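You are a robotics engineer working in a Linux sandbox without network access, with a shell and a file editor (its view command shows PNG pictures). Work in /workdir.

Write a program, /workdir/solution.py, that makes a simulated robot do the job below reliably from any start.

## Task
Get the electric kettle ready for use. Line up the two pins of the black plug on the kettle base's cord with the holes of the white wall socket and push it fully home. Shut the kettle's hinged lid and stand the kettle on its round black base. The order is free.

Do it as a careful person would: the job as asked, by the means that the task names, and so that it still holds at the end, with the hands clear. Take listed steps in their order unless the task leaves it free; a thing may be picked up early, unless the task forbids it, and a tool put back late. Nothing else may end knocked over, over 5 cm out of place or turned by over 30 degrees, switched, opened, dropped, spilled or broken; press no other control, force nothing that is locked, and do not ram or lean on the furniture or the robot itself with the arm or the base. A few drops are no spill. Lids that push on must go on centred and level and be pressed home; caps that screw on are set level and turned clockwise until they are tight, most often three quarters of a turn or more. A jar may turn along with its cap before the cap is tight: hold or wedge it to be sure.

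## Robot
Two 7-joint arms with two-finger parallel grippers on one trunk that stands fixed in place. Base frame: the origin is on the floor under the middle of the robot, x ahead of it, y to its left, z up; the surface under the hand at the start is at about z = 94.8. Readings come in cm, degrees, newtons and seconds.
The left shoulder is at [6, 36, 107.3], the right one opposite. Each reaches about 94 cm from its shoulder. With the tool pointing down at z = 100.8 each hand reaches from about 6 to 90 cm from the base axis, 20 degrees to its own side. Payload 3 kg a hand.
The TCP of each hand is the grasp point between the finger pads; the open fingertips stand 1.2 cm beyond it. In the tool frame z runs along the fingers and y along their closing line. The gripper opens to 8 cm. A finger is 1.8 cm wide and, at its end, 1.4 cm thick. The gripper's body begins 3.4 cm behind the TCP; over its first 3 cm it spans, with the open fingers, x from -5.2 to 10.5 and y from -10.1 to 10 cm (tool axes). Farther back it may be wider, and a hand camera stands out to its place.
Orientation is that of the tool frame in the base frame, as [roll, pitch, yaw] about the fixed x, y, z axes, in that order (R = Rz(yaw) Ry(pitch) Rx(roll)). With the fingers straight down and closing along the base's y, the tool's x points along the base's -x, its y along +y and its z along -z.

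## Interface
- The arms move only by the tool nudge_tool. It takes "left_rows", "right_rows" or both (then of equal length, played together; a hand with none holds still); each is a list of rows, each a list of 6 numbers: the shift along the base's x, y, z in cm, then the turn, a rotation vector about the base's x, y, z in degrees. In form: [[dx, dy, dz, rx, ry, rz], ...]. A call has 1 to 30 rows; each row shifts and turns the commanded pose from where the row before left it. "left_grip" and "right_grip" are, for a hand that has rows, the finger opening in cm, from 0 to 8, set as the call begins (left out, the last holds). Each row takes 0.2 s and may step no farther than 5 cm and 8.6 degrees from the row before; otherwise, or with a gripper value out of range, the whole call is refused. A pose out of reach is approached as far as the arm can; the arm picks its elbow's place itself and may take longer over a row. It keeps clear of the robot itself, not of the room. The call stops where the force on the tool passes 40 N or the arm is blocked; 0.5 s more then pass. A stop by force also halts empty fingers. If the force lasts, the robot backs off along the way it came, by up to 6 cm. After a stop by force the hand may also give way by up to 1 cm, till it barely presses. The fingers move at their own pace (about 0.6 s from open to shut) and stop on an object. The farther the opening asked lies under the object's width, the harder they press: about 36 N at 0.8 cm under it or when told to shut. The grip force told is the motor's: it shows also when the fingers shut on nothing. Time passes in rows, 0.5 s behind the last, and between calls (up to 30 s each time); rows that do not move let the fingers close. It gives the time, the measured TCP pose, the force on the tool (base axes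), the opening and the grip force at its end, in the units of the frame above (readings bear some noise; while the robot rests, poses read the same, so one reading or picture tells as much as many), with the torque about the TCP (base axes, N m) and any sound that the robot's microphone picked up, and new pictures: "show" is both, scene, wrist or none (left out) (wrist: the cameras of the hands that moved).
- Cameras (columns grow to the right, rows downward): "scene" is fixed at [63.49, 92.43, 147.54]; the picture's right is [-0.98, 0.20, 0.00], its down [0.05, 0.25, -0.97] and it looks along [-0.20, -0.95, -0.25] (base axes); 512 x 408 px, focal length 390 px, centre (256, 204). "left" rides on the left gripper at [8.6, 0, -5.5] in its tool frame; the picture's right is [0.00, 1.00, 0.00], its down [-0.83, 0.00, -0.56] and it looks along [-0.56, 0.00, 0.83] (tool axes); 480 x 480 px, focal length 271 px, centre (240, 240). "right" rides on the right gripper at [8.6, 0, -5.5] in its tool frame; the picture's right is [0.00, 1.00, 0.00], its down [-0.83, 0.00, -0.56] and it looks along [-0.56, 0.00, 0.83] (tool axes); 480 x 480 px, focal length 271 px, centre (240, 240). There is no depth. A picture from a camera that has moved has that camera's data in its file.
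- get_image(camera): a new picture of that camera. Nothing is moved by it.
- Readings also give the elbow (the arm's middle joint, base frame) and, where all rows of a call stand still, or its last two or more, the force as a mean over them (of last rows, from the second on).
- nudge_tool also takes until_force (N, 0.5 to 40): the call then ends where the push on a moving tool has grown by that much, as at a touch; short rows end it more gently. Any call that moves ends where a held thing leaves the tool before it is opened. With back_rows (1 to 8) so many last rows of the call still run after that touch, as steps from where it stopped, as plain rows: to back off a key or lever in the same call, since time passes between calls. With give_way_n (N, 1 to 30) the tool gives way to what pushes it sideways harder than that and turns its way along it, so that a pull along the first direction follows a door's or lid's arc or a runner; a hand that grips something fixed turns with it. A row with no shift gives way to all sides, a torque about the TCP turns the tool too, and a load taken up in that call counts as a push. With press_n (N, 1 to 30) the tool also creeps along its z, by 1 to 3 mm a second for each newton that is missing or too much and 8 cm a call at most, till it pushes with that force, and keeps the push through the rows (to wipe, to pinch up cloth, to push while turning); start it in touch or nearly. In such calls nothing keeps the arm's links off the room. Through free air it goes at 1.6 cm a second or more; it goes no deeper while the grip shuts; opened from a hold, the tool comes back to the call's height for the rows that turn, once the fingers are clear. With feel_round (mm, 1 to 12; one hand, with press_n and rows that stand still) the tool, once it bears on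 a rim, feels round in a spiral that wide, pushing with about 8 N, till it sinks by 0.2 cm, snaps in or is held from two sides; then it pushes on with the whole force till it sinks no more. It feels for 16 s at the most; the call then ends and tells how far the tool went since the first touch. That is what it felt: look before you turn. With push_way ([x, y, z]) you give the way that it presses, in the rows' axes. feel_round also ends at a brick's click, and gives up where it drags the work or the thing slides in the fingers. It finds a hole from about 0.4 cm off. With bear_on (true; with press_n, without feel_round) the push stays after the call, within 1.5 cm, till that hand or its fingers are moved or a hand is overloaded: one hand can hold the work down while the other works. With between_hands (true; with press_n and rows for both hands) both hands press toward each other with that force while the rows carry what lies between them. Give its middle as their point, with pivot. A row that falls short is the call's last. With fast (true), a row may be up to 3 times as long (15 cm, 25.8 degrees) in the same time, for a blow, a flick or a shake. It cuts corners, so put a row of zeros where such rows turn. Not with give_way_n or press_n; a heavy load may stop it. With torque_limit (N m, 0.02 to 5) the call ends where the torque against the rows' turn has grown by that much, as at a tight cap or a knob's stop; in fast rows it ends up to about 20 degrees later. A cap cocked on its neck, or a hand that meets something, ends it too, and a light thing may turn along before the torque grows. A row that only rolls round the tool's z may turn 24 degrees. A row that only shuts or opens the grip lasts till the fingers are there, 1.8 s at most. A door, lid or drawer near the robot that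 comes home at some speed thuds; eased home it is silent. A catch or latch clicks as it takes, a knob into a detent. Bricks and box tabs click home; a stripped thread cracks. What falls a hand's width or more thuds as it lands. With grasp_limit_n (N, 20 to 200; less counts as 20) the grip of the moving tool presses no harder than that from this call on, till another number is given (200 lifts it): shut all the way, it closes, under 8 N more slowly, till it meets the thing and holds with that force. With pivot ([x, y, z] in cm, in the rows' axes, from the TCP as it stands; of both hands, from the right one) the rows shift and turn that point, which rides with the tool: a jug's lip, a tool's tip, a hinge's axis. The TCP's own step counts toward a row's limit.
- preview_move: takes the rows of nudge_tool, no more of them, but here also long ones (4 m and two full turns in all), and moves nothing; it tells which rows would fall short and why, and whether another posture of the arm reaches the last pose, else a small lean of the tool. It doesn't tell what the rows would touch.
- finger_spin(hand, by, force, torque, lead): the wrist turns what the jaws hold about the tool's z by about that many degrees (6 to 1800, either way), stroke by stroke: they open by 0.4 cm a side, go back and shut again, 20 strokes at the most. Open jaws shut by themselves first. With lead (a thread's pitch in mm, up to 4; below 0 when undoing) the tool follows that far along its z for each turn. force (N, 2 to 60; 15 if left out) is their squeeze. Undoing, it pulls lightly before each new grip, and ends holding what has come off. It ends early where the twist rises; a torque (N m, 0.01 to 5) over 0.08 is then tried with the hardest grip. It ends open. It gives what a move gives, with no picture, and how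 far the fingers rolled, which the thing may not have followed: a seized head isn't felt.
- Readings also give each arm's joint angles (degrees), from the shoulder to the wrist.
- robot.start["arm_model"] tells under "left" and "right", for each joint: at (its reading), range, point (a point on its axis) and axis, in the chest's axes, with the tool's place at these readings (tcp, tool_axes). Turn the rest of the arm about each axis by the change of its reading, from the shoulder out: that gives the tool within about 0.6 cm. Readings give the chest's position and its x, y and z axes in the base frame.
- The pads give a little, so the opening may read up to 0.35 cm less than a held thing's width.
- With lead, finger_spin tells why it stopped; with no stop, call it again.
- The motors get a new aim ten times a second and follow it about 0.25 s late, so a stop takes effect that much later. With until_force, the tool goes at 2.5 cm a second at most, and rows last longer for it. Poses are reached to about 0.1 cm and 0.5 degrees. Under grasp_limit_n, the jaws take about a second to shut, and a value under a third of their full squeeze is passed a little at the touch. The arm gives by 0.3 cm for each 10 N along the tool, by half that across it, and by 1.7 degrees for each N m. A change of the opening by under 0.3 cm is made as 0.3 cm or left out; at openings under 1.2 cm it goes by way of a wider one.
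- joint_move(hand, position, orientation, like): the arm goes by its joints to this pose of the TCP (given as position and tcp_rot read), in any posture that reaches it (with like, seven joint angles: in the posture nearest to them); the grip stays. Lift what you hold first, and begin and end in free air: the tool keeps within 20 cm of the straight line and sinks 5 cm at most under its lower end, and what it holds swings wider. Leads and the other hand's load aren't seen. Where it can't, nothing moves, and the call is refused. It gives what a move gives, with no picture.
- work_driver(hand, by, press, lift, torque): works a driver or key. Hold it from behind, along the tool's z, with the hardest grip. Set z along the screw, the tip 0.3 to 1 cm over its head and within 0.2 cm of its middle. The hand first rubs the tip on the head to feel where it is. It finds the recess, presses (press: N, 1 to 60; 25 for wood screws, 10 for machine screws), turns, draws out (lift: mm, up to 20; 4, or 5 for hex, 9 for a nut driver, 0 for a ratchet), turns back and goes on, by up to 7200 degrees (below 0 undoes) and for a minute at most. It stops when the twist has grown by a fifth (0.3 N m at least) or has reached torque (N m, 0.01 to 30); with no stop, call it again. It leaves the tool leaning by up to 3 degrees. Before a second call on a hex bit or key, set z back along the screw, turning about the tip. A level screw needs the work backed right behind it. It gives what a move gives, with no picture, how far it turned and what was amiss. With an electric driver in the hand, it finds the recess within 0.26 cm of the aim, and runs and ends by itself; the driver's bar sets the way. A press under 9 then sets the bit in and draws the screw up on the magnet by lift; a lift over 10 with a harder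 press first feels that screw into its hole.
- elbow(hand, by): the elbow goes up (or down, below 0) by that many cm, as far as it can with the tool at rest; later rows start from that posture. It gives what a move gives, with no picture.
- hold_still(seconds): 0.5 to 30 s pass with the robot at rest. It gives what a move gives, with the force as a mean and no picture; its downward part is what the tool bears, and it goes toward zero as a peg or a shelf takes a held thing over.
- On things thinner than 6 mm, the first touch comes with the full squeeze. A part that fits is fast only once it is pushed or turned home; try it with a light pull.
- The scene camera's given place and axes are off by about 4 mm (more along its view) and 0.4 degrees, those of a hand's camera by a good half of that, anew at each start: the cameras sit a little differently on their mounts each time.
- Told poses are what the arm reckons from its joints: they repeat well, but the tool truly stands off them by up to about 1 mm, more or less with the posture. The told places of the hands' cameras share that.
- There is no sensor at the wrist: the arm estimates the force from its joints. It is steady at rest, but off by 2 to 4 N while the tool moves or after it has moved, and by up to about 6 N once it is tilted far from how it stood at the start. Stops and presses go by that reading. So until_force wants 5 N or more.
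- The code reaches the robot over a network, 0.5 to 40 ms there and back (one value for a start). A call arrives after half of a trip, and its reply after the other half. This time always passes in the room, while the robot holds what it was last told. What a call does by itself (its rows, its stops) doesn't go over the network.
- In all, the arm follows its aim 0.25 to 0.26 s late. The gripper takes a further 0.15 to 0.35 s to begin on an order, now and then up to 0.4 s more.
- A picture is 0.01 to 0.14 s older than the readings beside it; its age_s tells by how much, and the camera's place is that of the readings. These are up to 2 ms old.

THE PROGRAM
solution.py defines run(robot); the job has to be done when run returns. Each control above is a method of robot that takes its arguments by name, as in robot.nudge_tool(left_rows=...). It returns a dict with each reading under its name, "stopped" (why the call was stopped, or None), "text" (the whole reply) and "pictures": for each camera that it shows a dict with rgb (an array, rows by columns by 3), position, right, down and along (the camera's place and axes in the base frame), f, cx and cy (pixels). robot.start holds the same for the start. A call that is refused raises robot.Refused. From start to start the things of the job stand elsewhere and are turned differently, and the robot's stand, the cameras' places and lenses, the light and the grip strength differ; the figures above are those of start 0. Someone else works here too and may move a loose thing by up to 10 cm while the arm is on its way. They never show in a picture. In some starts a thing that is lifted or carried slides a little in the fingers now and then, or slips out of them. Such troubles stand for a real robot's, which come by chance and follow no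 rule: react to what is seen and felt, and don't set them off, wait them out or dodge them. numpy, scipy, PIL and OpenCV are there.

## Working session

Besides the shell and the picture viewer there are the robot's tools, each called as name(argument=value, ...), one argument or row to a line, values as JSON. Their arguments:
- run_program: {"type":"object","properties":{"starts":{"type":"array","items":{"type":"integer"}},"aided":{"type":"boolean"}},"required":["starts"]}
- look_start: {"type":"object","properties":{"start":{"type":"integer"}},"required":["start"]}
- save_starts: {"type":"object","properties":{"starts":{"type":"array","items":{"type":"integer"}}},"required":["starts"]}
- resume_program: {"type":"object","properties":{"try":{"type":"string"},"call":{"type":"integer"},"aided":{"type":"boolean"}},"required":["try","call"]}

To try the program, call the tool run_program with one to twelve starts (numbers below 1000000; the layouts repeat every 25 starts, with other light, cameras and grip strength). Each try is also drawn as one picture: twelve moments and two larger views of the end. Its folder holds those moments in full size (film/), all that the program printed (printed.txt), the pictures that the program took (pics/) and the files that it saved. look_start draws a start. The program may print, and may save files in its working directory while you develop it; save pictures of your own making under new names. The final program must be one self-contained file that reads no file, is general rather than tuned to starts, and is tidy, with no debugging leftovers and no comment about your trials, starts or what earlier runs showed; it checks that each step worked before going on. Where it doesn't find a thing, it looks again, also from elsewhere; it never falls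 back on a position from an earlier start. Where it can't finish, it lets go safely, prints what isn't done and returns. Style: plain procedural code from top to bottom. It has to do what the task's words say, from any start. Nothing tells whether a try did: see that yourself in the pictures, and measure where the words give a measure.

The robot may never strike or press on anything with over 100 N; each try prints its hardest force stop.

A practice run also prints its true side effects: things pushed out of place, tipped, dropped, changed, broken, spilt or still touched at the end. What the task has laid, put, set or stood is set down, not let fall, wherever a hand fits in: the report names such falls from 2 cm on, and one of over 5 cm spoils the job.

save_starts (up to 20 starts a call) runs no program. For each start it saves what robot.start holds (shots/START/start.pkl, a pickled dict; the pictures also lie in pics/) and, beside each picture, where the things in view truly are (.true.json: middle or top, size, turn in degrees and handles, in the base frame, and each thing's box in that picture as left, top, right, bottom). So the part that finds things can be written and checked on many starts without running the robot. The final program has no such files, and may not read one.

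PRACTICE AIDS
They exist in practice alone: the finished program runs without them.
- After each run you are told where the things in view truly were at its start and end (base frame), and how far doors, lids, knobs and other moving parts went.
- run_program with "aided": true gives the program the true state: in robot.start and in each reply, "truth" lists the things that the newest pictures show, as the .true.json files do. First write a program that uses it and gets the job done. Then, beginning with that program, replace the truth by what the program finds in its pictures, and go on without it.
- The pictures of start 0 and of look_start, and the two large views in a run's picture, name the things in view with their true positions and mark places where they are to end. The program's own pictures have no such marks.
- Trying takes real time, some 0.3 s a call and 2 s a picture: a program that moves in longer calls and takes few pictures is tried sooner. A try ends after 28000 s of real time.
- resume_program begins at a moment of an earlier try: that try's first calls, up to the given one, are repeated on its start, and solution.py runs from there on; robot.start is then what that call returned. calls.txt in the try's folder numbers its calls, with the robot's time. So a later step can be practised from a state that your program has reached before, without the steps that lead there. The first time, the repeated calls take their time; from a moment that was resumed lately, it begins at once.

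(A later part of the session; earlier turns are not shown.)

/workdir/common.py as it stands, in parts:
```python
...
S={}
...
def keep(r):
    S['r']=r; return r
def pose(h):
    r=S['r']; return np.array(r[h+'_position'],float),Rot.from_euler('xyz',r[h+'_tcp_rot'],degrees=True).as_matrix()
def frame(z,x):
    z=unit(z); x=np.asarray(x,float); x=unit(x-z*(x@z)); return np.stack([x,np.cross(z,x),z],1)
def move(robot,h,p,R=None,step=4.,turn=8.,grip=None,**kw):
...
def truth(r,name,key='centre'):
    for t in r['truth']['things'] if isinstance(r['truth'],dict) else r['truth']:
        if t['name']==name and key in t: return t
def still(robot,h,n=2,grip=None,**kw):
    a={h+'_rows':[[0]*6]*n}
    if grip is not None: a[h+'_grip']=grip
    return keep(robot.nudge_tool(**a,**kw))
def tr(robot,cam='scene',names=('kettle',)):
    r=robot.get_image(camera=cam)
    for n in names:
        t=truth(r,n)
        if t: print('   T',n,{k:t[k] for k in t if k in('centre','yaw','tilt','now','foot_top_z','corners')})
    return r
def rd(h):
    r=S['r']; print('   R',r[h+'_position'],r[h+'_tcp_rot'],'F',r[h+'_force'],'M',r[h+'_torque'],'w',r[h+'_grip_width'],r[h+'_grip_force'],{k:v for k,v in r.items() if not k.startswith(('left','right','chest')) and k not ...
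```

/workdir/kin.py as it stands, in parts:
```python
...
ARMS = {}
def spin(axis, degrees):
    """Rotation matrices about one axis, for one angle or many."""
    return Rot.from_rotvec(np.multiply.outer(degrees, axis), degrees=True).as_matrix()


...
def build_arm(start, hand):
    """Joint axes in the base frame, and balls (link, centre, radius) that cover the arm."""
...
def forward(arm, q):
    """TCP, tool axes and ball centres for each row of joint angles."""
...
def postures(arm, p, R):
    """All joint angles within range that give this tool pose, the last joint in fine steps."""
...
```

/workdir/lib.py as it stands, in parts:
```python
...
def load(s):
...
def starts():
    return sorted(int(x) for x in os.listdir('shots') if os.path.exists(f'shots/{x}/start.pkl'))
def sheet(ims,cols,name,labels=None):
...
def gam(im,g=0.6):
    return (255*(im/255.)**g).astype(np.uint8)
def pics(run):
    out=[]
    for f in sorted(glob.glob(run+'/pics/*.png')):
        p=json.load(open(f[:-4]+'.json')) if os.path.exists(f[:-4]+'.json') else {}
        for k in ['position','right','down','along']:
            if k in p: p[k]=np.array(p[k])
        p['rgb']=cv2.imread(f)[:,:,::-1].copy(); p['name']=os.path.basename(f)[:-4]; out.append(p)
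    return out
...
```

```bash
cd /workdir; cat > plan0.py <<'E'
from numpy.linalg import norm
ROOM={'counter':94.8,'wall':94.,'posts':[]}
def clearance(arm,q):
    b=forward(arm,q)[2]; r=arm['radius']; hand=arm['link']==7
    gap=np.minimum(b[...,2]-ROOM['counter']-np.where(hand,0,4),ROOM['wall']+np.where(hand,4,0)-b[...,0])
    for c,rad,top in ROOM['posts']:
        side=norm(b[...,:2]-c[:2],axis=-1)-rad; up=b[...,2]-top
        g=np.where((side>0)&(up>0),np.hypot(side,up),np.maximum(side,up))
        gap=np.minimum(gap,g)
    return (gap-r).min(1)
def plan(arm,poses,q0=None):
    Qp=None if q0 is None else np.array([q0]); cost=np.zeros(1); steps=[]
    low,high=arm['range'].T
    for p,R in poses:
        Q=postures(arm,p,R)
        if not len(Q): return None,np.inf
        gap=clearance(arm,Q)
        own=np.maximum(0,5-gap)**2*2+1000*np.maximum(0,.5-gap)+np.sum(np.maximum(0,14-np.minimum(Q-low,high-Q))**2,1)*.1+np.maximum(0,42-Q[:,3])**2*.15
        if Qp is None: back=np.zeros(len(Q),int); cost=own
        else:
            d=cdist(Q,Qp,'sqeuclidean')
            tot=cost+d/100+np.maximum(0,d-50**2)
            back=tot.argmin(1); cost=tot.min(1)+own
        steps.append((Q,back)); Qp=Q
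    i=cost.argmin(); c=cost[i]; path=[]
    for Q,back in steps[::-1]: path.append(Q[i]); i=back[i]
    return np.array(path[::-1]),c
from scipy.spatial.distance import cdist
def joints(h): return np.array(S['r'][h+'_joint angles'])
def jm(robot,h,q):
    p,R,_=forward(ARMS[h],q); t=S['r']['clock']
    r=keep(robot.joint_move(hand=h,position=p[0].tolist(),orientation=Rot.from_matrix(R[0]).as_euler('xyz',degrees=True).tolist(),like=[float(v) for v in q]))
    print('jm',np.round(q).astype(int),'dq',np.round(joints(h)-q).astype(int),'err',np.round(pose(h)[0]-p[0],1),'F',r[h+'_force'],'w',r[h+'_grip_width'],'dt',round(r['clock']-t,1),r['stopped'] or '')
def plug_route(P,phi,W,al):
    Rp=spin(Z,phi); G=spin(X,-al)@frame(-Z,Y)
    g=P+Rp@[0,0,0.9+0.4+al*.008]
    poses=[(g+4*Z,Rp@G),(g,Rp@G),(g+2.5*Z,Rp@G)]
    turn=(-90-phi+65)%360-65
    n=int(abs(turn)/20)+1
    end=W-5*X
    mid=np.array([W[0]-14,W[1]+2,g[2]+3])
    for k in np.linspace(0,1,n+1)[1:]: poses.append(((g+2.5*Z)*(1-k)+mid*k,spin(Z,turn*k)@Rp@G))
    for k in np.linspace(0,1,9)[1:]: poses.append((mid*(1-k)+end*k,spin(Y,-90*k)@spin(Z,-90)@G))
    poses.append((W-1.6*X,poses[-1][1]))
    return poses
E
cat > t1.py <<'E'
from lib import *
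exec(open('common.py').read()); exec(open('kin.py').read()); exec(open('plan0.py').read())
np.set_printoptions(precision=0,suppress=True,linewidth=160)
for s in starts()[:24]:
    d,T=load(s); arm=build_arm(d,'right')
    W=np.array(T['wall socket']['centre'])-1.1*X; ROOM['wall']=W[0]
    k=T['kettle']; a=spin(Z,k['yaw'])@X; o=np.array(k['centre'])-3.15*a
    ROOM['posts']=[(o,7.5,117.5),(o+11*a,3,114)]
    out=[]
    for al in [-10,-5,0,5,10,15,20,30]:
        path,c=plan(arm,plug_route(np.array(T['kettle plug']['centre']),T['kettle plug']['yaw'],W,al)); out.append((c,al,path))
    c,al,path=min(out,key=lambda x:x[0])
    print(s,T['kettle plug']['yaw'],np.array([x[0] for x in out]),al,*((path[1],path[-1],clearance(arm,path).min().round(1)) if path is not None else ()))
E
time python3 t1.py
```

```text
0 -76.0 [10946.  5919.  1609.   173.    inf    inf    inf    inf] 5 [   1.   52.   31.   57.  -23.   82. -167.] [  -2.   52.   23.   66. -150.   28.  -44.] 1.0
1 -63.0 [10985.  5955.  1639.   171.    inf    inf    inf    inf] 5 [ -32.   69.   82.   74.  -67.   93. -167.] [  -6.   50.   23.   68. -157.   26.  -38.] 1.0
2 29.0 [  inf 6926.   inf   inf   inf   inf   inf   inf] -5 [ 6. 37. -1. 78.  6. 67. 64.] [  23.   67.  -37.   45. -153.   19.    8.] -2.3
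3 -68.0 [10975.  5945.  1625.   166.    inf    inf    inf    inf] 5 [ -21.   62.   64.   62.  -52.   88. -170.] [  -6.   50.   23.   68. -157.   26.  -38.] 1.0
4 -18.0 [11043.  6015.  1712.   256.    inf    inf    inf    inf] 5 [ 65.  51. -59.  79.  39.  76. 114.] [  -3.   50.   18.   68. -156.   25.  -35.] 1.0
5 13.0 [11089.  5981.  1666.   257.    inf    inf    inf    inf] 5 [-10.  48.  41.  71. -36.  74. 109.] [  -2.   52.   23.   65. -150.   28.  -44.] 1.0
6 90.0 [11010.  5978.  1663.   199.    inf    inf    inf    inf] 5 [-15.  37.  34.  86. -25.  59.  25.] [  -3.   50.   18.   68. -156.   25.  -35.] 1.0
7 80.0 [11016.  5986.  1682.   203.    inf    inf    inf    inf] 5 [ 5. 36. 10. 81. -9. 59. 26.] [  -6.   50.   23.   68. -156.   26.  -38.] 1.0
8 -103.0 [10977.  5949.  1633.   165.    inf    inf    inf    inf] 5 [ -15.   64.   60.   51.  -48.   89. -140.] [  -6.   50.   23.   68. -157.   26.  -38.] 1.0
9 -43.0 [10967.  5927.  1618.   177.    inf    inf    inf    inf] 5 [ -14.   54.   51.   66.  -41.   82. -194.] [  -2.   53.   23.   66. -150.   28.  -44.] 1.0
10 143.0 [  inf 5973. 1656.  187.   inf   inf   inf   inf] 5 [ -1.  45.  16.  67.  -9.  66. -40.] [  -3.   50.   18.   68. -156.   25.  -35.] 1.0
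11 -33.0 [11009.  5969.  1654.   187.    inf    inf    inf    inf] 5 [ -26.   74.   85.   63.  -76.   98. -200.] [  -6.   50.   23.   68. -156.   26.  -38.] 1.0
12 -171.0 [10971.  5943.  1628.   177.    inf    inf    inf    inf] 5 [ -5.  51.  29.  60. -18.  73. -80.] [  -3.   50.   18.   68. -156.   25.  -35.] 1.0
13 120.0 [10987.  5966.  1655.   206.    inf    inf    inf    inf] 5 [-12.  18.  36. 114. -13.  47.   1.] [  -3.   50.   18.   68. -156.   25.  -35.] 1.0
14 -63.0 [inf inf inf inf inf inf inf inf] -10
15 -86.0 [10977.  5953.  1644.   177.    inf    inf    inf    inf] 5 [ -34.   64.   77.   77.  -59.   88. -146.] [  -6.   50.   23.   68. -156.   26.  -38.] 1.0
16 87.0 [  inf   inf 1634.   inf   inf   inf   inf   inf] 0 [  7.  51.  21.  57. -17.  75.  28.] [   6.   55.   19.   62. -150.   34.  -41.] -0.2
17 174.0 [10995.  5969.  1657.   184.    inf    inf    inf    inf] 5 [-15.  46.  37.  72. -23.  68. -64.] [  -6.   50.   23.   68. -156.   26.  -38.] 1.0
18 -171.0 [11006.  5972.  1659.   177.    inf    inf    inf    inf] 5 [ -9.  48.  31.  66. -18.  71. -80.] [  -3.   50.   18.   68. -156.   25.  -35.] 1.0
19 43.0 [  inf 6917.   inf   inf   inf   inf   inf   inf] -5 [-10.  41.  21.  74. -10.  70.  58.] [  23.   67.  -37.   45. -153.   20.    8.] -2.3
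20 12.0 [inf inf inf inf inf inf inf inf] -10
22 -108.0 [10941.  5912.  1603.    inf    inf    inf    inf    inf] 0 [  -5.   62.   49.   48.  -42.   83. -132.] [   7.   51.   10.   67. -154.   31.  -30.] -0.2
23 -179.0 [10959.  5932.  1623.   189.    inf    inf    inf    inf] 5 [  8.  38.   9.  78.  -1.  64. -76.] [  -2.   52.   23.   66. -150.   28.  -44.] 1.0
24 -19.0 [11084.  6115.  4401.  7578.    inf    inf    inf    inf] 0 [ 72.  55. -65.  79.  50.  77. 115.] [  10.   48.   -0.   70. -159.   29.  -18.] -0.5
real	0m10.551s
user	0m10.589s
sys	0m0.152s
```

```bash
cd /workdir; python3 - <<'E'
s=open('plan0.py').read()
i=s.index('def plug_route')
s=s[:i]+'''def plug_route(P,phi,W,al):
    Rp=spin(Z,phi); G=spin(X,-al)@frame(-Z,Y)
    g=P+Rp@[0,0,0.9+0.3+al*.012]
    poses=[(g+4*Z,Rp@G),(g,Rp@G),(g+2*Z,Rp@G)]
    turn=(-90-phi+65)%360-65
    n=max(4,int(abs(turn)/20)+1)
    end=W-6*X
    mid=np.array([W[0]-14,W[1]+2,W[2]-1])
    for k in np.linspace(0,1,n+1)[1:]: poses.append(((g+2*Z)*(1-k)+mid*k,spin(Y,-30*k)@spin(Z,turn*k)@Rp@G))
    for k in np.linspace(0,1,7)[1:]: poses.append((mid*(1-k)+end*k,spin(Y,-30-60*k)@spin(Z,-90)@G))
    poses.append((W-1.6*X,poses[-1][1]))
    return poses
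'''
s=s.replace("np.where(hand,0,4)","np.where(arm['link']>=6,0,3)")
open('plan0.py','w').write(s)
E
sed -i 's/\[-10,-5,0,5,10,15,20,30\]/[0,5,10,15,20,30]/' t1.py; python3 t1.py | cut -c1-150
cat common.py kin.py plan0.py > solution.py; cat >> solution.py <<'E'
def run(robot):
    keep(robot.start); h='right'; S['v']=1; arm=ARMS[h]=build_arm(robot.start,h)
    pl=truth(robot.start,'kettle plug'); W=np.array(truth(robot.start,'wall socket')['centre'])-1.1*X; ROOM['wall']=W[0]
    poses=plug_route(np.array(pl['centre']),pl['yaw'],W,10)
    path,c=plan(arm,poses); print(c)
    move(robot,h,[68,-25,115],frame(-Z,-X))
    p,R=poses[0]
    turn=(pl['yaw']-90+125)%360-125
    move(robot,h,[70,-25,112],spin(Z,turn/2)@frame(-Z,-X))
    move(robot,h,[72,-25,108],spin(Z,turn)@frame(-Z,-X),grip=6)
    N=('kettle plug','kettle base','kettle base cord')
    jm(robot,h,path[0]); still(robot,h); tr(robot,h,N)
    move(robot,h,*poses[1],step=1); still(robot,h,1,grip=0); rd(h); tr(robot,h,N)
    move(robot,h,*poses[2],step=1)
    path,c=plan(arm,poses[3:],joints(h))
    for i,q in enumerate(path[:-1]):
        jm(robot,h,q)
    still(robot,h); tr(robot,h,N); tr(robot,'scene',()); tr(robot,'left',())
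    p,R=poses[-1]
    move(robot,h,p-2.2*X,R,step=.5); still(robot,h); tr(robot,h,N)
    move(robot,h,p+.5*X,R,step=.2,until_force=8); rd(h); tr(robot,h,N)
    keep(robot.nudge_tool(right_rows=[[0]*6]*10,press_n=28,feel_round=4,push_way=[1,0,0])); rd(h); tr(robot,h,N)
    still(robot,h,1,grip=6); rd(h)
    move(robot,h,p-7*X,R,step=1); still(robot,h); tr(robot,h,N); tr(robot,'scene',())
E
```

```text
0 -76.0 [82. 67. inf inf inf inf] 5 [  -8.   59.   52.   55.  -42.   86. -161.] [  -0.   52.   20.   65. -150.   27.  -42.] 3.6
1 -63.0 [106.  78.  61.  61.  76.  inf] 10 [ -24.   59.   65.   68.  -51.   92. -173.] [  -8.   52.   25.   66. -148.   21.  -48.] 4.0
2 29.0 [  inf   inf  405. 2380. 1698.   inf] 10 [ -4.  34.  17.  85. -22.  60.  80.] [  -5.   70.   19.   34. -129.    6.  -68.] 0.3
3 -68.0 [108.  80.  66.  inf  inf  inf] 10 [ -12.   62.   55.   51.  -45.   95. -174.] [  -8.   52.   25.   66. -147.   21.  -48.] 4.0
4 -18.0 [ 171.  162.  182.  253.  306. 9108.] 5 [ 65.  51. -59.  79.  39.  76. 114.] [  -4.   50.   20.   68. -156.   26.  -36.] 3.6
5 13.0 [  222.   194.   229.   313.  2429. 10122.] 5 [-15.  52.  51.  70. -44.  77. 112.] [   0.   52.   20.   65. -149.   27.  -42.] 2.5
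6 90.0 [126.  98.  83.  88. 100. 104.] 10 [-25.  40.  47.  90. -38.  55.  32.] [  -8.   52.   25.   66. -147.   21.  -48.] 4.0
7 80.0 [128. 101.  89.  91. 106. 147.] 10 [-22.  43.  47.  84. -40.  59.  43.] [  -8.   52.   25.   66. -148.   21.  -48.] 4.0
8 -103.0 [106.  81.  inf  inf  inf  inf] 5 [ -14.   62.   54.   52.  -42.   87. -142.] [  -7.   51.   25.   69. -157.   27.  -40.] 3.6
9 -43.0 [88. 71. 67. 79. inf inf] 10 [ -11.   59.   55.   57.  -47.   92. -194.] [   3.   52.   14.   62. -138.   20.  -48.] 4.2
10 143.0 [119.  89.  72.  73.  81.  72.] 10 [-23.  52.  49.  72. -33.  64. -29.] [  -7.   52.   24.   66. -147.   21.  -48.] 4.0
11 -33.0 [140. 101.  97.  inf  inf  inf] 10 [ -20.   69.   75.   57.  -69.   99. -203.] [  -7.   52.   25.   66. -147.   21.  -48.] 4.0
12 -171.0 [113.  83.  65.  65.  72.  64.] 30 [  20.   51.  -26.   59.   50.   82. -108.] [  29.   53.  -25.   75.   24.   -2. -180.] 2.2
13 120.0 [126.  99.  85.  88. 101.  97.] 10 [-25.  20.  49. 117. -20.  41.   6.] [  -8.   52.   25.   66. -148.   21.  -48.] 4.0
14 -63.0 [inf inf inf inf inf inf] 0
15 -86.0 [102.  74.  57.  58.  68.  inf] 10 [ -27.   57.   63.   71.  -45.   89. -152.] [  -7.   52.   25.   66. -147.   21.  -48.] 4.0
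16 87.0 [ 93.  87.  85.  97. 112. 161.] 10 [ -1.  45.  30.  73. -28.  60.  36.] [  13.   55.    2.   56. -126.   19.  -52.] 3.6
17 174.0 [134.  85.  68.  68.  76.  92.] 15 [-26.  51.  51.  75. -25.  64. -64.] [  -8.   52.   24.   64. -135.   16.  -60.] 3.6
18 -171.0 [111.  81.  64.  64.  71.  63.] 30 [  18.   48.  -22.   64.   47.   80. -110.] [  29.   53.  -25.   75.   24.   -2. -180.] 2.2
19 43.0 [  inf   inf  366. 2379. 1683.   inf] 10 [ -7.  34.  19.  86. -23.  57.  67.] [  -5.   70.   20.   35. -130.    6.  -68.] 0.3
20 12.0 [ inf  inf  inf 123. 142. 180.] 15 [-23.  28.  36.  99. -36.  62. 106.] [ -20.   53.   31.   64. -147.   11.  -56.] 4.1
22 -108.0 [86. inf inf inf inf inf] 0 [  -9.   68.   64.   47.  -56.   88. -130.] [   7.   51.   10.   67. -154.   31.  -30.] 3.0
23 -179.0 [87. 69. 65. 66. 76. 66.] 10 [-14.  43.  38.  79. -17.  63. -68.] [   3.   52.   14.   62. -138.   20.  -48.] 4.2
24 -19.0 [  2806.   7384.  15151.  26838. 117670.     inf] 0 [ 72.  55. -65.  79.  50.  77. 115.] [  14.   48.   -5.   69. -158.   28.  -16.] -0.5
```

run_program(
  starts=[3],
  aided=true,
)

```text
start 3: the program ran to its end; ended at 45 s after 36 calls; force stops 0; side effects: none; picture: runs/006_start3/film.png
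truly, at the start (base frame, cm): kettle plug middle [78.3, -20.5, 96.9], turned -68.0 degrees; wall socket middle [95.2, -21.5, 103.6], turned -90.0 degrees; kettle lid middle [27.5, -1.1, 120.4], turned to 81.8 degrees (shut 0.0, open 82.0); kettle middle [27.2, 1.1, 104.6], turned -84.0 degrees; kettle base top [85.9, -4.9, 96.5], turned -169.0 degrees; light switch rocker middle [93.3, -47.0, 134.3], turned to 7.0 degrees (shut -7.0, open 7.0); dish cloth middle [58.2, -27.2, 94.9], its own corners [[47.8, -16.4, 95.1], [47.2, -37.0, 94.9], [68.1, -37.7, 94.9], [68.6, -17.0, 94.9]], 100% lying open; kitchen scale tare button middle [71.4, -40.5, 96.7], slid to -0.0 (shut 0.0, open 0.2)
truly, at the end (base frame, cm): kettle plug middle [93.4, -21.6, 103.6], turned -89.0 degrees; wall socket middle [95.2, -21.5, 103.6], turned -90.0 degrees; kettle lid middle [27.5, -1.1, 120.4], turned to 81.8 degrees (shut 0.0, open 82.0); kettle middle [27.2, 1.1, 104.6], turned -84.0 degrees; kettle base top [86.0, -4.7, 96.5], turned -152.0 degrees; kettle base cord middle [87.2, -19.3, 96.3]; kitchen scale middle [80.0, -35.0, 95.7], turned -90.0 degrees; kettle base middle [86.0, -4.7, 95.9], turned -152.0 degrees; teacup middle [102.0, -27.0, 113.1], turned -40.0 degrees; teacup middle [102.0, -14.5, 113.1], turned -50.0 degrees; teacup middle [102.0, -2.0, 113.1], turned -60.0 degrees; dish cloth middle [58.2, -27.2, 94.9], its own corners [[47.8, -16.4, 95.1], [47.2, -37.0, 94.9], [68.1, -37.7, 94.9], [68.6, -17.0, 94.9]], 100% lying open; tumbler middle [113.0, -20.0, 114.6], turned -90.0 degrees; tumbler middle [113.0, -10.5, 114.6], turned -90.0 degrees; breaded croquette middle [56.5, -3.0, 96.2]; tumbler middle [113.0, -1.0, 114.6], turned -90.0 degrees
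truly, parts that move: kettle lid turns from 0 (shut) to 82 (open) degrees: 81.8 at the start, 81.8 to 81.8 on the way, 81.8 at the end; light switch rocker turns from -7 (shut) to 7 (open) degrees: 7 at the start, 7 to 7 on the way, 7 at the end; kitchen scale tare button slides from 0 (shut) to 2 (open) mm: -0 at the start, -0 to -0 on the way, -0 at the end
rce on the tool changed by as much as was asked; the commanded pose now lies on the row's line, as far along as the tool got
move right [ 93.  -21.5 103.6] err [-1.87 -0.09 -0.08] 0.4 F [-4.4, -1.3, 0.5] [ -12   50   30   72 -150   24  -49]
   R [91.13, -21.59, 103.52] [-179.0, -79.7, -0.8] F [-4.4, -1.3, 0.5] M [-0.01, 0.15, -0.41] w 3.55 43.9 {'stopped': "stopped in row 7 (right hand): the force on the tool changed by as much as was asked; the commanded pose now lies on the row's line, as far along as the tool got", 'clock': 33.6, 'stopped in row 7 (right hand)': "the force on the tool changed by as much as was asked; the commanded pose now lies on the row's line, as far along as the tool got"}
   T kettle plug {'centre': [92.5, -21.5, 103.6], 'yaw': -90.0, 'tilt': 90, 'foot_top_z': [101.6, 105.6]}
   T kettle base {'centre': [86.0, -4.7, 95.9], 'yaw': -152.0, 'tilt': 0, 'foot_top_z': [94.8, 97.1]}
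   T kettle base cord {'centre': [86.6, -19.3, 96.3], 'corners': [[91.5, -21.1, 99.2], [83.2, -13.6, 95.6], [82.3, -16.2, 95.1], [89.2, -21.8, 96.1]]}
   R [92.04, -21.65, 103.46] [-177.4, -80.2, -1.2] F [-4.2, -0.8, 5.3] M [-0.09, 0.35, -0.28] w 3.55 43.8 {'stopped': 'stopped in row 10 (right hand): it sank and bears again, or is held from two sides; the commanded pose is now the measured one', 'clock': 40.5, 'the right tool went since the first touch': [0.89, -0.06, -0.03], 'stopped in row 10 (right hand)': 'it sank and bears again, or is held from two sides; the commanded pose is now the measured one'}
   T kettle plug {'centre': [93.4, -21.5, 103.6], 'yaw': -89.0, 'tilt': 91, 'foot_top_z': [101.5, 105.6]}
   T kettle base {'centre': [86.0, -4.7, 95.9], 'yaw': -152.0, 'tilt': 0, 'foot_top_z': [94.8, 97.1]}
   T kettle base cord {'centre': [87.3, -19.3, 96.3], 'corners': [[92.4, -21.1, 99.2], [83.2, -13.6, 95.6], [82.6, -16.4, 95.1], [92.4, -21.6, 100.6]]}
   R [92.13, -21.68, 103.43] [-177.4, -80.2, -1.3] F [-2.7, -0.3, 3.7] M [-0.09, 0.23, -0.2] w 5.96 0.1 {'stopped': None, 'clock': 41.4}
move right [ 85.5 -21.5 103.6] err [-0.05  0.18 -0.03] 0.3 F [-2.1, -0.9, 4.6] [ -15   38   31   90 -154   30  -39]
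   T kettle plug {'centre': [93.4, -21.6, 103.6], 'yaw': -89.0, 'tilt': 89, 'foot_top_z': [101.6, 105.7]}
   T kettle base {'centre': [86.0, -4.7, 95.9], 'yaw': -152.0, 'tilt': 0, 'foot_top_z': [94.8, 97.1]}
   T kettle base cord {'centre': [87.2, -19.3, 96.3], 'corners': [[92.3, -21.1, 99.3], [83.2, -13.6, 95.6], [82.6, -16.3, 95.1], [92.3, -21.6, 100.7]]}
```

```bash
cd /workdir; cat $(ls -d runs/* | tail -1)/printed.txt | cut -c1-170 | head -32
```

```text
66.20653012347556
move right [ 68 -25 115] err [0.   0.01 0.05] 0.1 F [-0.4, 0.8, 3.2] [ 7 13  3 90 -1 77 10]
move right [ 70 -25 112] err [0.   0.01 0.  ] 0.2 F [-1.2, 0.4, 3.3] [  0  17  12  89  -4  74 -89]
move right [ 72 -25 108] err [-0.05 -0.02 -0.06] 0.4 F [-0.9, -0.8, 3.8] [ -10   23   23   88   -9   71 -188]
jm [ -10   62   57   44  -47  100 -176] dq [ 1 -1 -3  0  3 -1 -1] err [-0.   0.1 -0. ] F [0.4, 0.3, 3.8] w 6.0 dt 1.9 
   T kettle plug {'centre': [78.3, -20.5, 96.9], 'yaw': -68.0, 'tilt': 1, 'foot_top_z': [94.8, 99.1]}
   T kettle base {'centre': [85.9, -4.9, 95.9], 'yaw': -169.0, 'tilt': 0, 'foot_top_z': [94.8, 97.1]}
   T kettle base cord {'centre': [74.8, -17.6, 96.1], 'corners': [[80.7, -12.7, 95.6], [80.7, -12.7, 95.6], [71.2, -20.5, 96.6], [75.5, -21.7, 98.0]]}
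move right [ 78.3 -20.5  98.2] err [ 0.   -0.02  0.02] 0.5 F [-1.5, 1.0, 4.4] [ -12   61   53   52  -44   94 -174]
   R [78.3, -20.52, 98.25] [179.7, 9.9, 21.6] F [-1.1, 0.8, 4.4] M [0.17, -0.14, -0.06] w 3.55 44.3 {'stopped': None, 'clock': 15.8}
   T kettle plug {'centre': [78.3, -20.5, 97.0], 'yaw': -68.0, 'tilt': 1, 'foot_top_z': [94.8, 99.2]}
   T kettle base {'centre': [85.9, -4.9, 95.9], 'yaw': -169.0, 'tilt': 0, 'foot_top_z': [94.8, 97.1]}
   T kettle base cord {'centre': [74.8, -17.6, 96.1], 'corners': [[80.7, -12.7, 95.6], [80.7, -12.7, 95.6], [71.2, -20.4, 96.6], [75.5, -21.6, 98.0]]}
move right [ 78.3 -20.5 100.2] err [-0.03  0.03 -0.08] 0.2 F [-1.7, 1.7, 0.7] [ -11   60   53   49  -43   96 -176]
jm [ -18   57   59   61  -47   86 -166] dq [ 1 -2 -4  0  4 -1 -1] err [ 0. -0. -0.] F [-0.9, -0.9, 4.1] w 3.55 dt 1.2 
jm [ -24   54   61   71  -50   76 -156] dq [ 1 -1 -2  0  3 -1 -1] err [-0.  0. -0.] F [-0.1, -0.2, 2.9] w 3.55 dt 0.9 
jm [ -28   51   62   79  -54   67 -148] dq [ 1 -2 -2  1  2 -1 -1] err [-0.  -0.1  0. ] F [-1.2, -1.5, 0.6] w 3.55 dt 1.0 
jm [ -31   48   62   85  -57   57 -138] dq [ 1 -1 -2  0  2 -1 -1] err [-0. -0.  0.] F [-3.6, -1.4, 2.3] w 3.55 dt 0.9 
jm [ -34   49   63   89  -69   48 -131] dq [ 1 -2 -2  0  3 -1 -1] err [-0. -0.  0.] F [-3.0, -1.6, 2.1] w 3.55 dt 1.0 
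jm [ -32   46   57   91  -78   37 -122] dq [ 1 -2 -3  0  3 -2 -1] err [-0.1 -0.   0. ] F [-1.1, -1.6, 3.7] w 3.55 dt 1.0 
jm [ -33   48   56   90  -96   32 -108] dq [ 2 -2 -4  0  2 -2  0] err [-0.1  0.   0.1] F [-2.1, -2.1, 3.7] w 3.55 dt 1.1 
jm [ -26   45   45   87 -112   24  -89] dq [ 1  0 -1  0  1 -1  0] err [-0. -0.  0.] F [-2.3, 0.5, 3.8] w 3.55 dt 1.9 
jm [ -20   44   37   84 -134   23  -65] dq [-2  1  2  0 -1  1 -1] err [-0.  0. -0.] F [-4.9, -0.4, 3.6] w 3.55 dt 1.3 
jm [ -16   44   34   83 -153   28  -46] dq [ 2 -1 -2  0  1  0  1] err [-0. -0. -0.] F [-4.3, -1.6, 3.4] w 3.55 dt 1.2 
   T kettle plug {'centre': [89.5, -21.4, 103.7], 'yaw': -90.0, 'tilt': 90, 'foot_top_z': [101.6, 105.7]}
   T kettle base {'centre': [86.0, -4.6, 95.9], 'yaw': -160.0, 'tilt': 0, 'foot_top_z': [94.8, 97.1]}
   T kettle base cord {'centre': [83.9, -18.9, 96.4], 'corners': [[88.4, -21.2, 100.0], [82.0, -13.1, 95.6], [80.0, -15.9, 95.1], [85.9, -21.6, 96.2]]}
move right [ 90.3 -21.5 103.6] err [ 0.05  0.02 -0.02] 0.2 F [-2.8, -0.4, 2.2] [ -12   48   30   75 -151   26  -47]
   T kettle plug {'centre': [91.7, -21.4, 103.7], 'yaw': -90.0, 'tilt': 91, 'foot_top_z': [101.7, 105.7]}
   T kettle base {'centre': [86.0, -4.7, 95.9], 'yaw': -152.0, 'tilt': 0, 'foot_top_z': [94.8, 97.1]}
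   T kettle base cord {'centre': [86.1, -19.3, 96.3], 'corners': [[90.7, -21.0, 99.3], [83.2, -13.6, 95.6], [81.9, -16.1, 95.1], [88.5, -21.9, 96.2]]}
STOP stopped in row 7 (right hand): the force on the tool changed by as much as was asked; the commanded pose now lies on the row's line, as far along as the tool got
```

```bash
cd /workdir; python3 -c "
from lib import *
P=[p for p in pics('runs/006_start3') if not p['name'].startswith('000')]
print([p['name'] for p in P])
R=[p for p in P if 'right' in p['name']]; Sc=[p for p in P if 'scene' in p['name']]
R=[R[i] for i in (0,1,2,3,5,6)]
sheet([gam(p['rgb'],.6) for p in R],3,'v/a.png',[p['name'] for p in R])"
```

```text
['008_right', '011_right', '027_right', '028_scene', '029_left', '032_right', '034_right', '037_right', '041_right', '042_scene']
```

View /workdir/v/a.png

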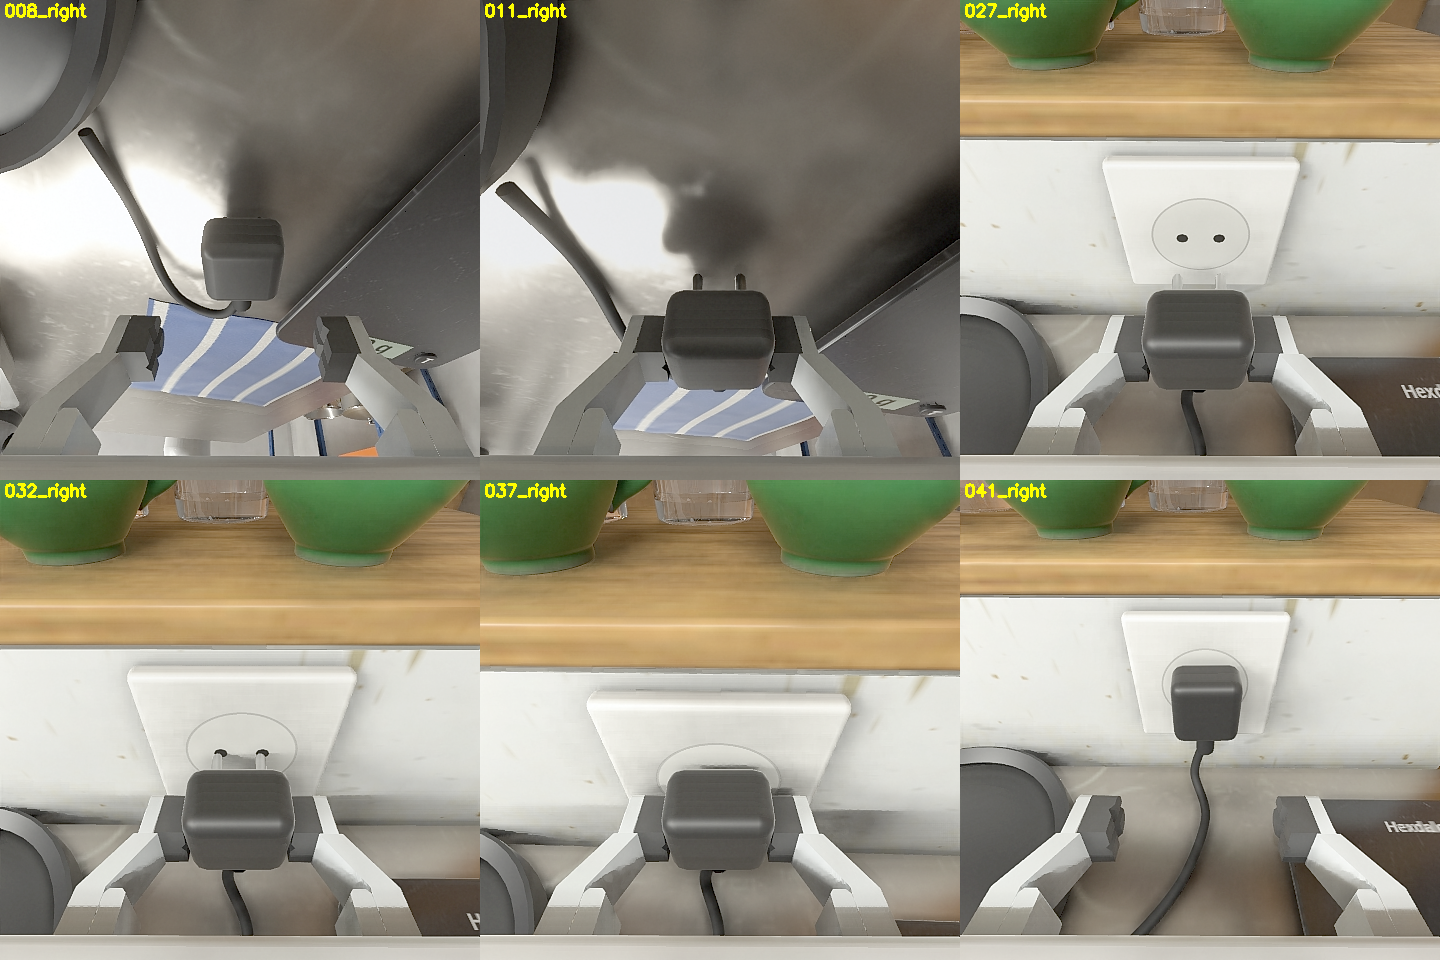

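```bash
cd /workdir; tail -8 runs/006_start3/calls.txt
cat common.py kin.py plan0.py > solution.py; cat >> solution.py <<'E'
def run(robot):
    keep(robot.start); h='right'; arm=ARMS[h]=build_arm(robot.start,h) if 'arm_model' in robot.start else None
    print('arm' ,arm is not None)
    N=('kettle plug',)
    def show():
        r=S['r']; print(r['right_position'],r['right_tcp_rot'],r['right_force'],r['right_torque'],(r['stopped'] or '')[:70],r.get('heard'))
    for i in range(11):
        keep(robot.nudge_tool(right_rows=[[.1,0,0,0,0,0]]*2+[[0]*6]*2)); show()
        if i%2==0: tr(robot,h,N)
        if S['r']['right_force'][0]<-31: break
    tr(robot,h,N)
    move(robot,h,pose(h)[0]-.5*X); show()
    still(robot,h,1,grip=6); show()
    p,R=pose(h)
    move(robot,h,p-7*X,R,step=1); still(robot,h); tr(robot,h,N)
E
```

```text
29 33.6 s get_image
30 40.5 s nudge_tool
31 40.5 s get_image
32 41.4 s nudge_tool
33 44.1 s nudge_tool
34 45.0 s nudge_tool
35 45.0 s get_image
36 45.0 s get_image
```

resume_program(
  try="006_start3",
  call=29,
  aided=true,
)

```text
start 3: the program ran to its end; ended at 53 s after 23 calls; force stops 0; side effects: none; picture: runs/007_start3/film.png
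truly, at the start (base frame, cm): kettle plug middle [78.3, -20.5, 96.9], turned -68.0 degrees; wall socket middle [95.2, -21.5, 103.6], turned -90.0 degrees; kettle lid middle [27.5, -1.1, 120.4], turned to 81.8 degrees (shut 0.0, open 82.0); kettle middle [27.2, 1.1, 104.6], turned -84.0 degrees; kettle base top [85.9, -4.9, 96.5], turned -169.0 degrees; light switch rocker middle [93.3, -47.0, 134.3], turned to 7.0 degrees (shut -7.0, open 7.0); dish cloth middle [58.2, -27.2, 94.9], its own corners [[47.8, -16.4, 95.1], [47.2, -37.0, 94.9], [68.1, -37.7, 94.9], [68.6, -17.0, 94.9]], 100% lying open; kitchen scale tare button middle [71.4, -40.5, 96.7], slid to -0.0 (shut 0.0, open 0.2)
truly, at the end (base frame, cm): kettle plug middle [93.8, -21.5, 103.6], turned -90.0 degrees; wall socket middle [95.2, -21.5, 103.6], turned -90.0 degrees; kettle lid middle [27.5, -1.1, 120.4], turned to 81.8 degrees (shut 0.0, open 82.0); kettle middle [27.2, 1.1, 104.6], turned -84.0 degrees; kettle base top [86.0, -4.7, 96.5], turned -152.0 degrees; kettle base cord middle [87.6, -19.2, 96.3]; kitchen scale middle [80.0, -35.0, 95.7], turned -90.0 degrees; kettle base middle [86.0, -4.7, 95.9], turned -152.0 degrees; teacup middle [102.0, -27.0, 113.1], turned -40.0 degrees; teacup middle [102.0, -14.5, 113.1], turned -50.0 degrees; kitchen scale tare button middle [71.4, -40.5, 96.7], slid to -0.0 (shut 0.0, open 0.2); teacup middle [102.0, -2.0, 113.1], turned -60.0 degrees; tumbler middle [113.0, -20.0, 114.6], turned -90.0 degrees; dish cloth middle [58.2, -27.2, 94.9], its own corners [[47.8, -16.4, 95.1], [47.2, -37.0, 94.9], [68.1, -37.7, 94.9], [68.6, -17.0, 94.9]], 100% lying open; tumbler middle [113.0, -10.5, 114.6], turned -90.0 degrees; tumbler middle [113.0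, -1.0, 114.6], turned -90.0 degrees
truly, parts that move: kettle lid turns from 0 (shut) to 82 (open) degrees: 81.8 at the start, 81.8 to 81.8 on the way, 81.8 at the end; light switch rocker turns from -7 (shut) to 7 (open) degrees: 7 at the start, 7 to 7 on the way, 7 at the end; kitchen scale tare button slides from 0 (shut) to 2 (open) mm: -0 at the start, -0 to -0 on the way, -0 at the end
arm True
[91.15, -21.61, 103.49] [-179.1, -79.6, -0.7] [-9.9, -2.6, 0.7] [-0.02, 0.17, -0.45]  None
   T kettle plug {'centre': [92.5, -21.5, 103.6], 'yaw': -90.0, 'tilt': 90, 'foot_top_z': [101.6, 105.6]}
[91.27, -21.6, 103.53] [-179.2, -79.6, -0.6] [-12.4, -4.5, 0.8] [-0.11, 0.29, -0.26]  None
[91.6, -21.6, 103.52] [-179.0, -79.7, -0.9] [-10.9, -3.5, 2.2] [-0.14, 0.25, -0.42]  None
   T kettle plug {'centre': [93.0, -21.5, 103.6], 'yaw': -90.0, 'tilt': 90, 'foot_top_z': [101.6, 105.6]}
[91.8, -21.6, 103.5] [-178.7, -79.6, -1.1] [-10.1, -3.0, 0.9] [-0.14, 0.34, -0.35]  None
[91.85, -21.59, 103.5] [-178.7, -79.6, -1.1] [-13.9, -3.5, 1.3] [-0.15, 0.42, -0.39]  None
   T kettle plug {'centre': [93.2, -21.5, 103.6], 'yaw': -90.0, 'tilt': 90, 'foot_top_z': [101.6, 105.6]}
[91.92, -21.6, 103.52] [-178.8, -79.6, -1.1] [-18.4, -4.2, 1.5] [-0.12, 0.45, -0.43]  None
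[91.99, -21.6, 103.51] [-178.9, -79.6, -1.0] [-22.9, -6.1, 2.1] [-0.08, 0.36, -0.44]  None
   T kettle plug {'centre': [93.4, -21.5, 103.6], 'yaw': -90.0, 'tilt': 90, 'foot_top_z': [101.6, 105.6]}
[92.05, -21.6, 103.5] [-179.0, -79.6, -0.9] [-26.6, -7.4, 2.7] [-0.08, 0.35, -0.49]  None
[92.43, -21.59, 103.5] [-178.9, -79.6, -1.0] [-21.2, -7.5, 2.4] [-0.11, 0.36, -0.14]  snap
   T kettle plug {'centre': [93.8, -21.5, 103.6], 'yaw': -90.0, 'tilt': 90, 'foot_top_z': [101.6, 105.6]}
[92.46, -21.58, 103.5] [-178.9, -79.6, -1.2] [-26.8, -9.0, 2.5] [-0.05, 0.37, -0.27]  None
[92.46, -21.58, 103.5] [-178.9, -79.6, -1.2] [-34.0, -9.8, 2.6] [-0.03, 0.29, -0.2]  None
   T kettle plug {'centre': [93.8, -21.5, 103.6], 'yaw': -90.0, 'tilt': 90, 'foot_top_z': [101.6, 105.6]}
   T kettle plug {'centre': [93.8, -21.5, 103.6], 'yaw': -90.0, 'tilt': 90, 'foot_top_z': [101.6, 105.6]}
[92.46, -21.58, 103.5] [-178.9, -79.6, -1.1] [-18.0, -7.7, 2.2] [-0.07, 0.36, -0.23]  None
[92.46, -21.59, 103.51] [-178.9, -79.6, -1.1] [-3.7, -1.9, 4.6] [-0.15, 0.26, -0.09]  None
   T kettle plug {'centre': [93.8, -21.5, 103.6], 'yaw': -90.0, 'tilt': 90, 'foot_top_z': [101.6, 105.6]}
```

```bash
cd /workdir; cat common.py > solution.py; cat >> solution.py <<'E'
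def run(robot):
    keep(robot.start); h='right'; Z=np.array([0,0,1.])
    def kp():
        k=truth(tr(robot),'kettle'); y=np.radians(k['yaw']); a=np.array([np.cos(y),np.sin(y),0]); o=np.array(k['centre'])-3.15*a; o[2]=94.8
        return o,a
    for tilt,r,z in [(30,8.3,17.3),(45,8.4,17.5),(45,8.2,17.2),(60,9.1,17.5),(60,8.9,18),(75,9.7,17.7)]:
        print('==',tilt,r,z)
        for _ in range(2):
            o,a=kp()
            t=np.radians(tilt); R=frame(-Z*np.cos(t)-a*np.sin(t),a-Z)
            p=o+r*a+z*Z
            move(robot,h,p-5*R[:,2],R,grip=6)
        move(robot,h,p,R,step=.5,until_force=6)
        p=pose(h)[0]; print('  at',round((p-o)@a,2),round(p[2]-o[2],2))
        still(robot,h,1,grip=0); print('  ',S['r']['right_force'],S['r']['right_grip_width'])
        move(robot,h,p+6*Z,R,step=.7); still(robot,h,5); print('  ',S['r']['right_force'],S['r']['right_grip_width']); tr(robot); robot.get_image(camera=h)
        move(robot,h,p,R,step=.5,until_force=20)
        still(robot,h,1,grip=6)
        move(robot,h,p-6*R[:,2],R)
E
```

```text
(no output)
```

resume_program(
  try="004_start4",
  call=18,
  aided=true,
)

```text
start 4: the program ran to its end; ended at 116 s after 78 calls; force stops 0; side effects: none; picture: runs/008_start4/film.png
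truly, at the start (base frame, cm): kettle plug middle [70.0, -6.6, 96.9], turned -18.0 degrees; wall socket middle [95.2, -21.5, 103.6], turned -90.0 degrees; kettle lid middle [28.4, 4.8, 120.4], turned to 81.8 degrees (shut 0.0, open 82.0); kettle middle [28.1, 7.0, 104.6], turned -83.0 degrees; kettle base top [84.4, -4.6, 96.5], turned 178.0 degrees
truly, at the end (base frame, cm): kettle plug middle [70.0, -6.6, 96.9], turned -18.0 degrees; wall socket middle [95.2, -21.5, 103.6], turned -90.0 degrees; kettle lid middle [28.0, 8.8, 114.7], turned to -0.0 degrees (shut 0.0, open 82.0); kettle middle [28.2, 6.0, 104.6], turned -84.0 degrees; kettle base top [84.4, -4.6, 96.5], turned 178.0 degrees; kettle switch middle [18.9, 2.6, 97.0], turned to 0.0 degrees (shut 0.0, open 14.0); breaded croquette middle [56.5, -3.0, 96.2]; breaded croquette middle [57.4, 2.4, 96.2]; steel pan middle [56.5, 5.0, 96.8], turned -90.0 degrees; breaded croquette middle [56.6, 7.7, 96.2]; breaded croquette middle [55.7, 13.0, 96.2]; dish cloth middle [58.2, -27.2, 94.9], its own corners [[47.8, -16.3, 95.1], [47.2, -37.0, 94.9], [68.1, -37.7, 94.9], [68.6, -17.0, 94.9]], 100% lying open; noodle bowl middle [56.5, 50.0, 98.7], turned -90.0 degrees
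truly, parts that move: kettle lid turns from 0 (shut) to 82 (open) degrees: 81.8 at the start, -0 to 81.8 on the way, -0 at the end; kettle switch turns from 0 (shut) to 14 (open) degrees: 0 at the start, 0 to 0 on the way, 0 at the end
== 30 8.3 17.3
   T kettle {'centre': [28.1, 7.0, 104.6], 'yaw': -84.0, 'tilt': 0, 'foot_top_z': [94.8, 114.4]}
   T kettle {'centre': [28.1, 7.0, 104.6], 'yaw': -84.0, 'tilt': 0, 'foot_top_z': [94.8, 114.4]}
  at 8.3 17.31
   [0.0, 0.8, 0.8] 2.41
   [-1.9, -1.7, -8.6] 2.41
   T kettle {'centre': [28.2, 5.1, 109.7], 'yaw': -84.0, 'tilt': 13, 'foot_top_z': [97.6, 121.7]}
== 45 8.4 17.5
   T kettle {'centre': [28.0, 6.9, 104.6], 'yaw': -84.0, 'tilt': 0, 'foot_top_z': [94.8, 114.4]}
   T kettle {'centre': [28.0, 6.9, 104.6], 'yaw': -84.0, 'tilt': 0, 'foot_top_z': [94.8, 114.4]}
  at 8.42 17.49
   [0.6, -1.0, 0.7] 2.41
   [-0.9, -0.5, -10.1] 2.41
   T kettle {'centre': [28.1, 5.4, 109.8], 'yaw': -84.0, 'tilt': 10, 'foot_top_z': [98.3, 121.3]}
== 45 8.2 17.2
   T kettle {'centre': [28.1, 6.6, 104.6], 'yaw': -84.0, 'tilt': 0, 'foot_top_z': [94.8, 114.4]}
   T kettle {'centre': [28.1, 6.6, 104.6], 'yaw': -84.0, 'tilt': 0, 'foot_top_z': [94.8, 114.4]}
  at 8.23 17.13
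   [-0.4, -1.9, 0.6] 2.37
   [-1.7, -0.3, -11.1] 2.37
   T kettle {'centre': [28.2, 6.3, 110.4], 'yaw': -84.0, 'tilt': 2, 'foot_top_z': [100.3, 120.6]}
== 60 9.1 17.5
   T kettle {'centre': [28.3, 6.4, 104.6], 'yaw': -84.0, 'tilt': 0, 'foot_top_z': [94.8, 114.4]}
   T kettle {'centre': [28.3, 6.4, 104.6], 'yaw': -84.0, 'tilt': 0, 'foot_top_z': [94.8, 114.4]}
  at 9.1 17.53
   [0.8, -2.0, -0.8] 2.41
   [0.1, 0.1, -11.6] 2.41
   T kettle {'centre': [28.4, 4.4, 109.5], 'yaw': -84.0, 'tilt': 13, 'foot_top_z': [97.4, 121.6]}
== 60 8.9 18
   T kettle {'centre': [28.2, 6.2, 104.6], 'yaw': -84.0, 'tilt': 0, 'foot_top_z': [94.8, 114.4]}
   T kettle {'centre': [28.2, 6.2, 104.6], 'yaw': -84.0, 'tilt': 0, 'foot_top_z': [94.8, 114.4]}
  at 8.88 17.96
   [-1.3, -1.1, -0.7] 2.41
   [-2.7, 1.1, -9.6] 2.41
   T kettle {'centre': [28.5, 3.6, 109.2], 'yaw': -84.0, 'tilt': 17, 'foot_top_z': [96.6, 121.8]}
== 75 9.7 17.7
   T kettle {'centre': [28.2, 6.1, 104.6], 'yaw': -84.0, 'tilt': 0, 'foot_top_z': [94.8, 114.4]}
   T kettle {'centre': [28.2, 6.1, 104.6], 'yaw': -84.0, 'tilt': 0, 'foot_top_z': [94.8, 114.4]}
  at 9.68 17.75
   [1.2, -0.4, -0.9] 2.41
   [1.8, -1.0, -10.7] 2.41
   T kettle {'centre': [28.5, 4.2, 109.3], 'yaw': -84.0, 'tilt': 12, 'foot_top_z': [97.4, 121.3]}
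```

```bash
cd /workdir; cat $(ls -d runs/* | tail -1)/printed.txt | cut -c1-120 | head -24
```

```text
== 30 8.3 17.3
   T kettle {'centre': [28.1, 7.0, 104.6], 'yaw': -84.0, 'tilt': 0, 'foot_top_z': [94.8, 114.4]}
   T kettle {'centre': [28.1, 7.0, 104.6], 'yaw': -84.0, 'tilt': 0, 'foot_top_z': [94.8, 114.4]}
  at 8.3 17.31
   [0.0, 0.8, 0.8] 2.41
   [-1.9, -1.7, -8.6] 2.41
   T kettle {'centre': [28.2, 5.1, 109.7], 'yaw': -84.0, 'tilt': 13, 'foot_top_z': [97.6, 121.7]}
== 45 8.4 17.5
   T kettle {'centre': [28.0, 6.9, 104.6], 'yaw': -84.0, 'tilt': 0, 'foot_top_z': [94.8, 114.4]}
   T kettle {'centre': [28.0, 6.9, 104.6], 'yaw': -84.0, 'tilt': 0, 'foot_top_z': [94.8, 114.4]}
  at 8.42 17.49
   [0.6, -1.0, 0.7] 2.41
   [-0.9, -0.5, -10.1] 2.41
   T kettle {'centre': [28.1, 5.4, 109.8], 'yaw': -84.0, 'tilt': 10, 'foot_top_z': [98.3, 121.3]}
== 45 8.2 17.2
   T kettle {'centre': [28.1, 6.6, 104.6], 'yaw': -84.0, 'tilt': 0, 'foot_top_z': [94.8, 114.4]}
   T kettle {'centre': [28.1, 6.6, 104.6], 'yaw': -84.0, 'tilt': 0, 'foot_top_z': [94.8, 114.4]}
  at 8.23 17.13
   [-0.4, -1.9, 0.6] 2.37
   [-1.7, -0.3, -11.1] 2.37
   T kettle {'centre': [28.2, 6.3, 110.4], 'yaw': -84.0, 'tilt': 2, 'foot_top_z': [100.3, 120.6]}
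== 60 9.1 17.5
   T kettle {'centre': [28.3, 6.4, 104.6], 'yaw': -84.0, 'tilt': 0, 'foot_top_z': [94.8, 114.4]}
   T kettle {'centre': [28.3, 6.4, 104.6], 'yaw': -84.0, 'tilt': 0, 'foot_top_z': [94.8, 114.4]}
```

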